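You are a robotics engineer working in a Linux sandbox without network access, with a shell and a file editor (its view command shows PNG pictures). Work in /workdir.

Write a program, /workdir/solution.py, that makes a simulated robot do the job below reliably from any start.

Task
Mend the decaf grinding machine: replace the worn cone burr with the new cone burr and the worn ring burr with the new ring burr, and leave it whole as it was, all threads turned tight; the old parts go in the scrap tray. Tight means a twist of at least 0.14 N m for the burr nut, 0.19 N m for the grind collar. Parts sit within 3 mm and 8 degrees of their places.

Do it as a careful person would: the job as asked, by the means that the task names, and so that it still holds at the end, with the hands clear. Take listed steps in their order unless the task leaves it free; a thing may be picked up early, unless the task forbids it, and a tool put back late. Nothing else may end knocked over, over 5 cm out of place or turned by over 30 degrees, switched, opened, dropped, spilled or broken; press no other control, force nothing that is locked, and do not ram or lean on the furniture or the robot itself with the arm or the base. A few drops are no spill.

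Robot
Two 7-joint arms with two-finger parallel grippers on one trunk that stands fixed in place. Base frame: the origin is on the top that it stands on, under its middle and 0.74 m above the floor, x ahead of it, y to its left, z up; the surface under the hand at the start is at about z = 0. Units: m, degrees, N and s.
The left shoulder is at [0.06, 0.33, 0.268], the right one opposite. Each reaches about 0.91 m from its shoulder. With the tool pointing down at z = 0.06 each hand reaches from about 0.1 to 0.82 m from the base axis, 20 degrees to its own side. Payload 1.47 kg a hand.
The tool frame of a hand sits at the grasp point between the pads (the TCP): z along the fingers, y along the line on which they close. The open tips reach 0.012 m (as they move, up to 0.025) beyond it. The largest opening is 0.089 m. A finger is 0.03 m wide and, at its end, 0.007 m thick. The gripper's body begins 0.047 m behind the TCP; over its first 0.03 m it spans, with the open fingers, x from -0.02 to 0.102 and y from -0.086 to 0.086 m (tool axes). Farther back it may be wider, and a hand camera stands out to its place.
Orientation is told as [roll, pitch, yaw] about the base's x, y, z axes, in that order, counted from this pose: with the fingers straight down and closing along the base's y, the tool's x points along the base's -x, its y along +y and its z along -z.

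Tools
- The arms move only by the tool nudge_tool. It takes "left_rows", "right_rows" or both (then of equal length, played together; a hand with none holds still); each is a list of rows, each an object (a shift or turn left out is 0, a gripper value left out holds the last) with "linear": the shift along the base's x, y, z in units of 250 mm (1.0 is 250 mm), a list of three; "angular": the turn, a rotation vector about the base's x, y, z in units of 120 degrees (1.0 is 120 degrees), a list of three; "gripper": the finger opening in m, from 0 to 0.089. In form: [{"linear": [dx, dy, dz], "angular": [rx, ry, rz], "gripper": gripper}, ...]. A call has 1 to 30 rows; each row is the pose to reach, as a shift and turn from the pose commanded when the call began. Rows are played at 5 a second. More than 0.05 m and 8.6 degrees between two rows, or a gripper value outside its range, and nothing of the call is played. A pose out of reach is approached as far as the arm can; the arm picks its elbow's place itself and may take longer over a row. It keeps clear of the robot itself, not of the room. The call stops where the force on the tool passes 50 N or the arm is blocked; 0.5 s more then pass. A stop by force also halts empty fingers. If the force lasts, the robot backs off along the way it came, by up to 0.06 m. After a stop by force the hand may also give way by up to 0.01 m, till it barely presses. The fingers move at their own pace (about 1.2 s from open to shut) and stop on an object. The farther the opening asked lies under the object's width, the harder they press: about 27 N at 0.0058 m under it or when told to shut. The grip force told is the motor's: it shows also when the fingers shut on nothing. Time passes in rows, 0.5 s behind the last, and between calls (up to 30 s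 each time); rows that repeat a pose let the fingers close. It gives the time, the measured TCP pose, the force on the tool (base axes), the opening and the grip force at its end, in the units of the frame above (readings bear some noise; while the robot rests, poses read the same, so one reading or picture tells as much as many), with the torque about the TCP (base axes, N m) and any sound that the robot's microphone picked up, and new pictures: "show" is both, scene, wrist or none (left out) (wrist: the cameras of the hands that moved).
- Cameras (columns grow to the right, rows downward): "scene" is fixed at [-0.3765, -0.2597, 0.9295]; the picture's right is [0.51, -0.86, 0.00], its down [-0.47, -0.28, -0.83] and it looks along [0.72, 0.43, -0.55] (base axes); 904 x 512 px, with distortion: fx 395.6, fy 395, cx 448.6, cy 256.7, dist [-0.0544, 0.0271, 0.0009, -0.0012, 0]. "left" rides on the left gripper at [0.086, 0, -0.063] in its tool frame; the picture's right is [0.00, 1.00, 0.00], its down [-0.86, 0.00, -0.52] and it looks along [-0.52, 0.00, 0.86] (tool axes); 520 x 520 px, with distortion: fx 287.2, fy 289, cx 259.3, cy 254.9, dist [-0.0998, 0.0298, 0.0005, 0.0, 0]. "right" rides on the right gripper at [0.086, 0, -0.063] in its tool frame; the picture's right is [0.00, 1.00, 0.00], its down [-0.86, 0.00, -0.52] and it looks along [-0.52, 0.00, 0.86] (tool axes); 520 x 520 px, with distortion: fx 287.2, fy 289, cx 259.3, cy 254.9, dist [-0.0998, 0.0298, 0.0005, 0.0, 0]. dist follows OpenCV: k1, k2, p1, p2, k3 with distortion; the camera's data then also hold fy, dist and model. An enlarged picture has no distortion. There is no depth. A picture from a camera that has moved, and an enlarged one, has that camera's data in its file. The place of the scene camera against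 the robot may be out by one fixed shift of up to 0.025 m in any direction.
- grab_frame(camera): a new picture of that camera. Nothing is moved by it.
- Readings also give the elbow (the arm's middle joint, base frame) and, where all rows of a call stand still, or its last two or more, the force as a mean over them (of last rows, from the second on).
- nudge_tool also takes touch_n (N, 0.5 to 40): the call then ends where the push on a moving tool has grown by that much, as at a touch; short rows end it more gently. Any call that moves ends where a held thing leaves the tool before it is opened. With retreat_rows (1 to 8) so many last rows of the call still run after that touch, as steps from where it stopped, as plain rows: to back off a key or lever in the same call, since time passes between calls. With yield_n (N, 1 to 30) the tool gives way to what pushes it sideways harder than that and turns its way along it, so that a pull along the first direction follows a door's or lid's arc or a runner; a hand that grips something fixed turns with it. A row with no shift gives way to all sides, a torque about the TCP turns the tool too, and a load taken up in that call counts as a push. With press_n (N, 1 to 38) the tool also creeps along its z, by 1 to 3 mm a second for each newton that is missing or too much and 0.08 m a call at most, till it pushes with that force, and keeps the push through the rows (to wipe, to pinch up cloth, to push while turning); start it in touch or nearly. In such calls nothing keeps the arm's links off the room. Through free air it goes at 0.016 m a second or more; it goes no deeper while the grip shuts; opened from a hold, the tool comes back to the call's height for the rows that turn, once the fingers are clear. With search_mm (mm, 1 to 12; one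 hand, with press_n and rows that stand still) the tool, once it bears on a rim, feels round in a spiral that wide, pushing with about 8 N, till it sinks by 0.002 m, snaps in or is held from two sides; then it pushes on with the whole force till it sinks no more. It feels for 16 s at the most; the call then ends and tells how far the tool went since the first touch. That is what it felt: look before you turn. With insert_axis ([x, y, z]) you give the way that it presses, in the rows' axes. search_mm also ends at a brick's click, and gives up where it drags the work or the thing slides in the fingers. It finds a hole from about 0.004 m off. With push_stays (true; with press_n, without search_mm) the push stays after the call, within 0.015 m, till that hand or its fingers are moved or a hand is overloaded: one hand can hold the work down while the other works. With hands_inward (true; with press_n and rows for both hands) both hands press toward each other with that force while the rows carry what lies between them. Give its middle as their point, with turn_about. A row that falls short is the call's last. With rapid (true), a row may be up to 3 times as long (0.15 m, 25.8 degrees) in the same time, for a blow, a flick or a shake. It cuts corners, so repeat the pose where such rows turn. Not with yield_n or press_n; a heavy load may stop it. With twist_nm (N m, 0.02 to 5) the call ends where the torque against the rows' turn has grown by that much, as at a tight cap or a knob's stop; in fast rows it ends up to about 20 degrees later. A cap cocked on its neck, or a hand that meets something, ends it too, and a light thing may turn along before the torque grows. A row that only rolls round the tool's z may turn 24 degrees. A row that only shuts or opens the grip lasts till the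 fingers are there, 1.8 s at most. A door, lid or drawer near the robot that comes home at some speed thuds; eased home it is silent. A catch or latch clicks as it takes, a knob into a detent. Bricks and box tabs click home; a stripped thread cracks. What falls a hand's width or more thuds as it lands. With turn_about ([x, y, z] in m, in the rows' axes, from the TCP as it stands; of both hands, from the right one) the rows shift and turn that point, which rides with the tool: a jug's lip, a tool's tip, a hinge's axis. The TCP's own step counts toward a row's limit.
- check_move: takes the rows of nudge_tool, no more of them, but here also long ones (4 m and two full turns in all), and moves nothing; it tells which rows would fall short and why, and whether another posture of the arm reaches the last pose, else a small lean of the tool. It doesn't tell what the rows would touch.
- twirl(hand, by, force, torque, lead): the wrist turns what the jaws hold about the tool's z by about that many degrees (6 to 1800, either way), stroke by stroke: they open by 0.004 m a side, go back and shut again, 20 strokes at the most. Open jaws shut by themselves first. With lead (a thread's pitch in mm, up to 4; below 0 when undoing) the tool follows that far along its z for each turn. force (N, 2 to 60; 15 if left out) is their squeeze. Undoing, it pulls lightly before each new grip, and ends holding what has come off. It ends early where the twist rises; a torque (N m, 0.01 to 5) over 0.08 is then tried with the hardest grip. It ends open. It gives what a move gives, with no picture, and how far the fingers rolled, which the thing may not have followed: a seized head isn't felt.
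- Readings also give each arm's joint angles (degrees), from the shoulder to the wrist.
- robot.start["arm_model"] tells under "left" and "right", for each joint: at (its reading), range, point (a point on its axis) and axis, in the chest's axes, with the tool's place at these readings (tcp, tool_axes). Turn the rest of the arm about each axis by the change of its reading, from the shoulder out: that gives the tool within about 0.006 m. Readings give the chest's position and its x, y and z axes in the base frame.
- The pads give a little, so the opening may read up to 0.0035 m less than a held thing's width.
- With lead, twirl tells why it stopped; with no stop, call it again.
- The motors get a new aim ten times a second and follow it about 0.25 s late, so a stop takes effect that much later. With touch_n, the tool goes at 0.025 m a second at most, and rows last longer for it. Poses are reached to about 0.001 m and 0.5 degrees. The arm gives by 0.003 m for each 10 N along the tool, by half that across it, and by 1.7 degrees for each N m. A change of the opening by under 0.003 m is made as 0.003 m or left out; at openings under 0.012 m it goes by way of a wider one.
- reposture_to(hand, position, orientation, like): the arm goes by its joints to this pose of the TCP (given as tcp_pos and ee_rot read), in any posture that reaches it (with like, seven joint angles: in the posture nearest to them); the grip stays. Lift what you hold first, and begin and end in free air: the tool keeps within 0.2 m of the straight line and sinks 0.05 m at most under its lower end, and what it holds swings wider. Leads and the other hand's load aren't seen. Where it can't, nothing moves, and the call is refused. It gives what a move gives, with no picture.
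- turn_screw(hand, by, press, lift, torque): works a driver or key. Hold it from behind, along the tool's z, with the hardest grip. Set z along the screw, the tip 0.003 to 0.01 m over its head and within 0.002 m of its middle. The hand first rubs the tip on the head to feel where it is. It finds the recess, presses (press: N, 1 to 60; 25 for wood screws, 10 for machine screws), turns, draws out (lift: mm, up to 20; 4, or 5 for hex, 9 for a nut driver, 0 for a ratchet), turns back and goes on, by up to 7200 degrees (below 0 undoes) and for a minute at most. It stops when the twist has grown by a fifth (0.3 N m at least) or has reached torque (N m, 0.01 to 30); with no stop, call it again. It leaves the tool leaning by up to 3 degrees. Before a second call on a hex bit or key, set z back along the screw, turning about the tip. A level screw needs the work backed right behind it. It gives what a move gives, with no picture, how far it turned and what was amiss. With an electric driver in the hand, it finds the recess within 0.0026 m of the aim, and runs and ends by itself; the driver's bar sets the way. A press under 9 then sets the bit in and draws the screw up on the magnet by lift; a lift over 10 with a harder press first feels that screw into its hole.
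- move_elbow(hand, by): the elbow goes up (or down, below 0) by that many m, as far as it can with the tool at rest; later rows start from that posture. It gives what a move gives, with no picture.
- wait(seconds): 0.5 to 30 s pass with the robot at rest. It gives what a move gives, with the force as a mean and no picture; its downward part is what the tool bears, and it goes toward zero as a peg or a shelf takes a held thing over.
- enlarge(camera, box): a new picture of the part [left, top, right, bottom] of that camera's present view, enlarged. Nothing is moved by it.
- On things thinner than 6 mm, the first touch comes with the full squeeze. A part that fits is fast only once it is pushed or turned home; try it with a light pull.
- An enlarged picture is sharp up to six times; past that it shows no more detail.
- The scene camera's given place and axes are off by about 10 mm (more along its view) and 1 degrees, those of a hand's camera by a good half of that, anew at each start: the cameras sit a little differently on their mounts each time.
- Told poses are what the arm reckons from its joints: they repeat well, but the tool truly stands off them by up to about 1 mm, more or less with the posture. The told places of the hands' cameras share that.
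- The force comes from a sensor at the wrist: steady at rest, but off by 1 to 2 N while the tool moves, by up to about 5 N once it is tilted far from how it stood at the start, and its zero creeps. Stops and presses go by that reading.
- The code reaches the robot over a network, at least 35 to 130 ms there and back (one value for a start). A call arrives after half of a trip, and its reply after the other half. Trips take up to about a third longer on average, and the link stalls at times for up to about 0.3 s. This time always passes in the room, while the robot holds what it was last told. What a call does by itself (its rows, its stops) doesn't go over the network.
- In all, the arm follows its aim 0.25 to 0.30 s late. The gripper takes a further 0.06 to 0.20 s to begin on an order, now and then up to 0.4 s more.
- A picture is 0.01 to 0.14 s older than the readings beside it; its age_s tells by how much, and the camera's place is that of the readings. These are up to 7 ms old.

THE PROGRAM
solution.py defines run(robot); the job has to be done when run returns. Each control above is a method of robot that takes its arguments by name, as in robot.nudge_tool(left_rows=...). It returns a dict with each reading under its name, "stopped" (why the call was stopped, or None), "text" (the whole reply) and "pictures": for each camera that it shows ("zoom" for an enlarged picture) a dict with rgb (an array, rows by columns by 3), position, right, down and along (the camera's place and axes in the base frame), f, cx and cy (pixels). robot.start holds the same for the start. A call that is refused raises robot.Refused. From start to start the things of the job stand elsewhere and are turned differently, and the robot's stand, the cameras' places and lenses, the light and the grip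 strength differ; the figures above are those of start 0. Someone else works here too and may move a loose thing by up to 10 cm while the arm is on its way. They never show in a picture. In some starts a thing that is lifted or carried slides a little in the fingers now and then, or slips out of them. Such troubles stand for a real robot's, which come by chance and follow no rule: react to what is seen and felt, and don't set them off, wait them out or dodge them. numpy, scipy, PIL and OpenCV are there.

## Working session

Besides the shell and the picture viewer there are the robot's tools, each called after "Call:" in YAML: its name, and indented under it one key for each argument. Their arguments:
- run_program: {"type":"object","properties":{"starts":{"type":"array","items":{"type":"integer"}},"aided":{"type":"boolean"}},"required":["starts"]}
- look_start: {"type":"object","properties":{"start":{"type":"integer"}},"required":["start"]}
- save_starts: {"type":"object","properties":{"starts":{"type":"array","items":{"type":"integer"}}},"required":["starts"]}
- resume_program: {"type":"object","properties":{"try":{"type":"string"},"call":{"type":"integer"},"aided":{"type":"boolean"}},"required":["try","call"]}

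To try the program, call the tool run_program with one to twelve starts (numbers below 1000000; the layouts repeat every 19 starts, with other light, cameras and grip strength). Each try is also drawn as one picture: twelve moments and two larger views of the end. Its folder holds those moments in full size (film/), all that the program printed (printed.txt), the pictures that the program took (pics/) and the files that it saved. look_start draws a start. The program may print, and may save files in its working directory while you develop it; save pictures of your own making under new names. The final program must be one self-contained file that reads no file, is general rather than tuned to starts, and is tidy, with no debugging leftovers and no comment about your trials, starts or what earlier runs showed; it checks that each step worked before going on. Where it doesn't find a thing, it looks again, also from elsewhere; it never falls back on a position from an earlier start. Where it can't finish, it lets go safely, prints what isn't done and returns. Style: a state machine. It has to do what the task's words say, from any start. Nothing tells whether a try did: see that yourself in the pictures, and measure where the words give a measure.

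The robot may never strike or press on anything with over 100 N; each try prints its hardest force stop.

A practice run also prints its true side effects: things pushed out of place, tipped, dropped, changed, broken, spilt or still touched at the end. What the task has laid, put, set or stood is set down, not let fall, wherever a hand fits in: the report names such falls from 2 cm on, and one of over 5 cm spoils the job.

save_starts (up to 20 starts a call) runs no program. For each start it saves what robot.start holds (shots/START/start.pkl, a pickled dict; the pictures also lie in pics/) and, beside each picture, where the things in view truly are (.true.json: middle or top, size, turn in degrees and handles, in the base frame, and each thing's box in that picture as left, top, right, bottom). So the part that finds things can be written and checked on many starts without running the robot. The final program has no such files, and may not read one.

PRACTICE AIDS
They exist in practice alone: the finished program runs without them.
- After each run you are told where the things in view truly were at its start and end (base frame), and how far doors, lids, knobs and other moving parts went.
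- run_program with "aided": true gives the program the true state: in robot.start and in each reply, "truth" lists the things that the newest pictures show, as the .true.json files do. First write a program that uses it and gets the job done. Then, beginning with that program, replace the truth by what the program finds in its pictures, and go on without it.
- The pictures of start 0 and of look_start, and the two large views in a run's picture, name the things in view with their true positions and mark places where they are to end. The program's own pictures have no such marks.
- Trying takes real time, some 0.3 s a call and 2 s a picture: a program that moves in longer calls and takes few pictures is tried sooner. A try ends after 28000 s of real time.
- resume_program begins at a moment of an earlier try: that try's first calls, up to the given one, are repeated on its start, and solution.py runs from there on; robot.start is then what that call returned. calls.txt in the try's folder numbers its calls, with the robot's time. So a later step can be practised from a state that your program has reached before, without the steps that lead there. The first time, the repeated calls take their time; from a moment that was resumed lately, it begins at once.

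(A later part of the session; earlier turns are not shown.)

Call:
run_program:
  starts: [0,1,2,3,4,5,6,7]
  aided: true

```text
start 0: the program ran to its end; ended at 134 s after 67 calls; force stops 0; side effects: none; picture: runs/018_start0/film.png
truly, at the start (base frame, m): decaf grinder middle [0.281, 0.038, 0.087], turned -42.0 degrees; new cone burr middle [0.301, 0.38, 0.018], turned -87.0 degrees; new ring burr middle [0.304, 0.312, 0.017], turned -87.0 degrees; dose hopper middle [0.295, 0.055, 0.197], turned -42.0 degrees; hopper lid middle [0.295, 0.055, 0.233], turned -42.0 degrees; catch cup middle [0.251, 0.005, 0.042], turned -42.0 degrees; grind collar middle [0.295, 0.055, 0.161], turned -42.0 degrees; burr scrap tray top [0.302, -0.285, 0.006], turned -79.0 degrees; burr change leaflet middle [0.595, -0.054, 0.293], turned -92.0 degrees
truly, at the end (base frame, m): decaf grinder middle [0.281, 0.038, 0.087], turned -42.0 degrees; new cone burr middle [0.302, 0.379, 0.018], turned -87.0 degrees; new ring burr middle [0.305, 0.312, 0.017], turned -87.0 degrees; dose hopper middle [0.295, 0.055, 0.197], turned -42.0 degrees; hopper lid middle [0.295, 0.055, 0.233], turned -42.0 degrees; catch cup middle [0.251, 0.005, 0.042], turned -42.0 degrees; grind collar middle [0.295, 0.055, 0.161], turned -42.0 degrees; burr scrap tray top [0.302, -0.285, 0.006], turned -79.0 degrees; spares tray middle [0.303, 0.342, 0.008], turned -87.0 degrees; orange t-shirt middle [0.313, 0.604, 0.036], its own corners (two of the hem, then the upper outer ends) [[0.258, 0.522, 0.006], [0.25, 0.688, 0.013], [0.287, 0.655, 0.015], [0.309, 0.573, 0.005]], the middle of its top edge [0.322, 0.664, 0.009], 19% lying open; scrap tray middle [0.302,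 -0.285, 0.013], turned -79.0 degrees; laundry basket middle [0.306, 0.598, 0.023], turned -90.0 degrees; red napkin middle [0.264, -0.533, 0.018], its own corners [[0.197, -0.45, 0.005], [0.176, -0.61, 0.005], [0.356, -0.594, 0.005], [0.324, -0.449, 0.005]], 33% lying open; burr change leaflet middle [0.595, -0.054, 0.293], turned -92.0 degrees

start 1: the program ran to its end; ended at 136 s after 67 calls; force stops 0; side effects: none; picture: runs/018_start1/film.png
truly, at the start (base frame, m): decaf grinder middle [0.219, 0.2, 0.087], turned -103.0 degrees; new cone burr middle [0.301, 0.508, 0.018], turned -90.0 degrees; new ring burr middle [0.301, 0.44, 0.017], turned -90.0 degrees; dose hopper middle [0.24, 0.195, 0.197], turned -103.0 degrees; hopper lid middle [0.24, 0.195, 0.233], turned -103.0 degrees; catch cup middle [0.176, 0.21, 0.042], turned -103.0 degrees; grind collar middle [0.24, 0.195, 0.161], turned -103.0 degrees; burr scrap tray top [0.301, -0.2, 0.006], turned -84.0 degrees; burr change leaflet middle [0.571, -0.097, 0.293], turned -87.0 degrees
truly, at the end (base frame, m): decaf grinder middle [0.219, 0.2, 0.087], turned -103.0 degrees; new cone burr middle [0.302, 0.507, 0.018], turned -90.0 degrees; new ring burr middle [0.301, 0.441, 0.017], turned -90.0 degrees; dose hopper middle [0.24, 0.195, 0.197], turned -103.0 degrees; hopper lid middle [0.24, 0.195, 0.233], turned -103.0 degrees; catch cup middle [0.176, 0.21, 0.042], turned -103.0 degrees; grind collar middle [0.24, 0.195, 0.161], turned -103.0 degrees; burr scrap tray top [0.301, -0.2, 0.006], turned -84.0 degrees; spares tray middle [0.301, 0.471, 0.008], turned -90.0 degrees; burr change leaflet middle [0.571, -0.097, 0.293], turned -87.0 degrees; red napkin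 middle [0.264, -0.433, 0.018], its own corners [[0.197, -0.349, 0.005], [0.176, -0.51, 0.005], [0.356, -0.493, 0.005], [0.324, -0.349, 0.005]], 33% lying open; linen basket middle [0.266, -0.435, 0.018], turned -90.0 degrees; scrap tray middle [0.301, -0.2, 0.013], turned -84.0 degrees

start 2: the program ran to its end; ended at 130 s after 67 calls; force stops 0; side effects: none; picture: runs/018_start2/film.png
truly, at the start (base frame, m): decaf grinder middle [0.199, 0.12, 0.087], turned -51.0 degrees; new cone burr middle [0.251, 0.408, 0.018], turned -90.0 degrees; new ring burr middle [0.251, 0.34, 0.017], turned -90.0 degrees; dose hopper middle [0.216, 0.134, 0.197], turned -51.0 degrees; hopper lid middle [0.216, 0.134, 0.233], turned -51.0 degrees; catch cup middle [0.165, 0.093, 0.042], turned -51.0 degrees; grind collar middle [0.216, 0.134, 0.161], turned -51.0 degrees; burr scrap tray top [0.251, -0.31, 0.006], turned -90.0 degrees; burr change leaflet middle [0.54, -0.184, 0.293], turned -91.0 degrees; cupping bowl middle [0.73, 0.01, 0.191], turned -90.0 degrees; cupping bowl middle [0.73, 0.115, 0.191], turned -90.0 degrees
truly, at the end (base frame, m): decaf grinder middle [0.199, 0.12, 0.087], turned -51.0 degrees; new cone burr middle [0.251, 0.408, 0.018], turned -90.0 degrees; new ring burr middle [0.252, 0.341, 0.017], turned -90.0 degrees; dose hopper middle [0.216, 0.134, 0.197], turned -51.0 degrees; hopper lid middle [0.216, 0.134, 0.233], turned -51.0 degrees; catch cup middle [0.165, 0.093, 0.042], turned -51.0 degrees; grind collar middle [0.216, 0.134, 0.161], turned -51.0 degrees; burr scrap tray top [0.251, -0.31, 0.006], turned -90.0 degrees; spares tray middle [0.251, 0.37, 0.008], turned -90.0 degrees; burr change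 leaflet middle [0.54, -0.184, 0.293], turned -91.0 degrees; orange t-shirt middle [0.263, 0.604, 0.036], its own corners (two of the hem, then the upper outer ends) [[0.208, 0.522, 0.006], [0.199, 0.688, 0.013], [0.236, 0.655, 0.015], [0.259, 0.573, 0.005]], the middle of its top edge [0.272, 0.664, 0.009], 19% lying open; laundry basket middle [0.256, 0.598, 0.023], turned -90.0 degrees; scrap tray middle [0.251, -0.31, 0.013], turned -90.0 degrees

start 3: the program ran to its end; ended at 127 s after 67 calls; force stops 0; side effects: none; picture: runs/018_start3/film.png
truly, at the start (base frame, m): decaf grinder middle [0.212, 0.159, 0.087], turned -96.0 degrees; new cone burr middle [0.301, 0.408, 0.018], turned -90.0 degrees; new ring burr middle [0.301, 0.34, 0.017], turned -90.0 degrees; dose hopper middle [0.234, 0.157, 0.197], turned -96.0 degrees; hopper lid middle [0.234, 0.157, 0.233], turned -96.0 degrees; catch cup middle [0.168, 0.163, 0.042], turned -96.0 degrees; grind collar middle [0.234, 0.157, 0.161], turned -96.0 degrees; burr scrap tray top [0.304, -0.335, 0.006], turned -95.0 degrees; burr change leaflet middle [0.564, -0.177, 0.293], turned -95.0 degrees; orange t-shirt middle [0.313, 0.604, 0.036], its own corners (two of the hem, then the upper outer ends) [[0.258, 0.522, 0.006], [0.249, 0.688, 0.013], [0.286, 0.655, 0.015], [0.309, 0.573, 0.005]], the middle of its top edge [0.322, 0.664, 0.009], 19% lying open; laundry basket middle [0.306, 0.598, 0.023], turned -90.0 degrees; spares tray middle [0.301, 0.37, 0.008], turned -90.0 degrees
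truly, at the end (base frame, m): decaf grinder middle [0.212, 0.159, 0.087], turned -96.0 degrees; new cone burr middle [0.302, 0.407, 0.018], turned -90.0 degrees; new ring burr middle [0.302, 0.342, 0.017], turned -90.0 degrees; dose hopper middle [0.234, 0.157, 0.197], turned -96.0 degrees; hopper lid middle [0.234, 0.157, 0.233], turned -96.0 degrees; catch cup middle [0.168, 0.163, 0.042], turned -96.0 degrees; grind collar middle [0.234, 0.157, 0.161], turned -96.0 degrees; burr scrap tray top [0.304, -0.335, 0.006], turned -95.0 degrees; spares tray middle [0.301, 0.37, 0.008], turned -90.0 degrees; burr change leaflet middle [0.564, -0.177, 0.293], turned -95.0 degrees; scrap tray middle [0.304, -0.335, 0.013], turned -95.0 degrees; orange t-shirt middle [0.313, 0.604, 0.036], its own corners (two of the hem, then the upper outer ends) [[0.258, 0.522, 0.006], [0.249, 0.688, 0.013], [0.286, 0.655, 0.015], [0.309, 0.573, 0.005]], the middle of its top edge [0.322, 0.664, 0.009], 19% lying open; laundry basket middle [0.306, 0.598, 0.023], turned -90.0 degrees; red napkin middle [0.264, -0.533, 0.018], its own corners [[0.197, -0.449, 0.005], [0.176, -0.61, 0.005], [0.356, -0.593, 0.005], [0.324, -0.449, 0.005]], 33% lying open

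start 4: the program ran to its end; ended at 132 s after 67 calls; force stops 0; side effects: none; picture: runs/018_start4/film.png
truly, at the start (base frame, m): decaf grinder middle [0.219, 0.095, 0.087], turned -126.0 degrees; new cone burr middle [0.301, 0.458, 0.018], turned -90.0 degrees; new ring burr middle [0.301, 0.39, 0.017], turned -90.0 degrees; dose hopper middle [0.236, 0.082, 0.197], turned -126.0 degrees; hopper lid middle [0.236, 0.082, 0.233], turned -126.0 degrees; catch cup middle [0.183, 0.121, 0.042], turned -126.0 degrees; grind collar middle [0.236, 0.082, 0.161], turned -126.0 degrees; burr scrap tray top [0.301, -0.242, 0.006], turned -104.0 degrees; burr change leaflet middle [0.58, -0.051, 0.293], turned -88.0 degrees
truly, at the end (base frame, m): decaf grinder middle [0.219, 0.095, 0.087], turned -126.0 degrees; new cone burr middle [0.302, 0.458, 0.018], turned -90.0 degrees; new ring burr middle [0.302, 0.391, 0.017], turned -90.0 degrees; dose hopper middle [0.236, 0.082, 0.197], turned -126.0 degrees; hopper lid middle [0.236, 0.082, 0.233], turned -126.0 degrees; catch cup middle [0.183, 0.121, 0.042], turned -126.0 degrees; grind collar middle [0.236, 0.082, 0.161], turned -126.0 degrees; burr scrap tray top [0.301, -0.242, 0.006], turned -104.0 degrees; spares tray middle [0.301, 0.42, 0.008], turned -90.0 degrees; red napkin middle [0.264, -0.483, 0.018], its own corners [[0.197, -0.399, 0.005], [0.176, -0.56, 0.005], [0.356, -0.543, 0.005], [0.324, -0.399, 0.005]], 33% lying open; scrap tray middle [0.301, -0.242, 0.013], turned -104.0 degrees; linen basket middle [0.266, -0.485, 0.018], turned -90.0 degrees; burr change leaflet middle [0.58, -0.051, 0.293], turned -88.0 degrees

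start 5: the program ran to its end; ended at 127 s after 67 calls; force stops 0; side effects: none; picture: runs/018_start5/film.png
truly, at the start (base frame, m): decaf grinder middle [0.249, -0.013, 0.087], turned -103.0 degrees; new cone burr middle [0.301, 0.308, 0.018], turned -90.0 degrees; new ring burr middle [0.301, 0.24, 0.017], turned -90.0 degrees; dose hopper middle [0.271, -0.017, 0.197], turned -103.0 degrees; hopper lid middle [0.271, -0.017, 0.233], turned -103.0 degrees; catch cup middle [0.206, -0.003, 0.042], turned -103.0 degrees; grind collar middle [0.271, -0.017, 0.161], turned -103.0 degrees; burr scrap tray top [0.302, -0.333, 0.006], turned -124.0 degrees; burr change leaflet middle [0.599, -0.283, 0.293], turned -90.0 degrees
truly, at the end (base frame, m): decaf grinder middle [0.249, -0.013, 0.087], turned -103.0 degrees; new cone burr middle [0.301, 0.308, 0.018], turned -90.0 degrees; new ring burr middle [0.302, 0.24, 0.017], turned -90.0 degrees; dose hopper middle [0.271, -0.017, 0.197], turned -103.0 degrees; hopper lid middle [0.271, -0.017, 0.233], turned -103.0 degrees; catch cup middle [0.206, -0.003, 0.042], turned -103.0 degrees; grind collar middle [0.271, -0.017, 0.161], turned -103.0 degrees; burr scrap tray top [0.302, -0.333, 0.006], turned -124.0 degrees; spares tray middle [0.301, 0.27, 0.008], turned -90.0 degrees; orange t-shirt middle [0.313, 0.504, 0.036], its own corners (two of the hem, then the upper outer ends) [[0.258, 0.422, 0.006], [0.249, 0.588, 0.013], [0.286, 0.555, 0.015], [0.309, 0.473, 0.005]], the middle of its top edge [0.322, 0.564, 0.009], 19% lying open; burr change leaflet middle [0.599, -0.283, 0.293], turned -90.0 degrees; laundry basket middle [0.306, 0.498, 0.023], turned -90.0 degrees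; scrap tray middle [0.302, -0.333, 0.013], turned -124.0 degrees

start 6: the program ran to its end; ended at 128 s after 67 calls; force stops 0; side effects: none; picture: runs/018_start6/film.png
truly, at the start (base frame, m): decaf grinder middle [0.155, 0.068, 0.087], turned -81.0 degrees; new cone burr middle [0.301, 0.408, 0.018], turned -90.0 degrees; new ring burr middle [0.301, 0.34, 0.017], turned -90.0 degrees; dose hopper middle [0.177, 0.071, 0.197], turned -81.0 degrees; hopper lid middle [0.177, 0.071, 0.233], turned -81.0 degrees; catch cup middle [0.111, 0.061, 0.042], turned -81.0 degrees; grind collar middle [0.177, 0.071, 0.161], turned -81.0 degrees; burr scrap tray top [0.303, -0.281, 0.006], turned -79.0 degrees; burr change leaflet middle [0.56, -0.141, 0.293], turned -87.0 degrees
truly, at the end (base frame, m): decaf grinder middle [0.155, 0.068, 0.087], turned -81.0 degrees; new cone burr middle [0.301, 0.407, 0.018], turned -90.0 degrees; new ring burr middle [0.301, 0.34, 0.017], turned -90.0 degrees; dose hopper middle [0.177, 0.071, 0.197], turned -81.0 degrees; hopper lid middle [0.177, 0.071, 0.233], turned -81.0 degrees; catch cup middle [0.111, 0.061, 0.042], turned -81.0 degrees; grind collar middle [0.177, 0.071, 0.161], turned -81.0 degrees; burr scrap tray top [0.303, -0.281, 0.006], turned -79.0 degrees; spares tray middle [0.301, 0.37, 0.008], turned -90.0 degrees; burr change leaflet middle [0.56, -0.141, 0.293], turned -87.0 degrees; orange t-shirt middle [0.313, 0.604, 0.036], its own corners (two of the hem, then the upper outer ends) [[0.258, 0.522, 0.006], [0.249, 0.688, 0.013], [0.286, 0.655, 0.015], [0.309, 0.573, 0.005]], the middle of its top edge [0.322, 0.664, 0.009], 19% lying open; scrap tray middle [0.303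, -0.281, 0.013], turned -79.0 degrees; laundry basket middle [0.306, 0.598, 0.023], turned -90.0 degrees; red napkin middle [0.264, -0.533, 0.018], its own corners [[0.197, -0.449, 0.005], [0.176, -0.61, 0.005], [0.356, -0.593, 0.005], [0.324, -0.449, 0.005]], 33% lying open

start 7: the program ran to its end; ended at 131 s after 67 calls; force stops 0; side effects: none; picture: runs/018_start7/film.png
truly, at the start (base frame, m): decaf grinder middle [0.264, 0.095, 0.087], turned -106.0 degrees; new cone burr middle [0.251, 0.358, 0.018], turned -90.0 degrees; new ring burr middle [0.251, 0.29, 0.017], turned -90.0 degrees; dose hopper middle [0.285, 0.089, 0.197], turned -106.0 degrees; hopper lid middle [0.285, 0.089, 0.233], turned -106.0 degrees; catch cup middle [0.222, 0.107, 0.042], turned -106.0 degrees; grind collar middle [0.285, 0.089, 0.161], turned -106.0 degrees; burr scrap tray top [0.254, -0.374, 0.006], turned -98.0 degrees; burr change leaflet middle [0.543, -0.126, 0.293], turned -90.0 degrees; cupping bowl middle [0.73, 0.065, 0.191], turned -90.0 degrees
truly, at the end (base frame, m): decaf grinder middle [0.264, 0.095, 0.087], turned -106.0 degrees; new cone burr middle [0.252, 0.358, 0.018], turned -90.0 degrees; new ring burr middle [0.252, 0.291, 0.017], turned -90.0 degrees; dose hopper middle [0.285, 0.089, 0.197], turned -106.0 degrees; hopper lid middle [0.285, 0.089, 0.233], turned -106.0 degrees; catch cup middle [0.222, 0.107, 0.042], turned -106.0 degrees; grind collar middle [0.285, 0.089, 0.161], turned -106.0 degrees; burr scrap tray top [0.254, -0.374, 0.006], turned -98.0 degrees; spares tray middle [0.251, 0.32, 0.008], turned -90.0 degrees; burr change leaflet middle [0.543, -0.126, 0.293], turned -90.0 degrees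; orange t-shirt middle [0.263, 0.554, 0.036], its own corners (two of the hem, then the upper outer ends) [[0.208, 0.472, 0.006], [0.2, 0.638, 0.013], [0.237, 0.605, 0.015], [0.259, 0.523, 0.005]], the middle of its top edge [0.272, 0.614, 0.009], 19% lying open; laundry basket middle [0.256, 0.548, 0.023], turned -90.0 degrees; scrap tray middle [0.254, -0.374, 0.013], turned -98.0 degrees
```

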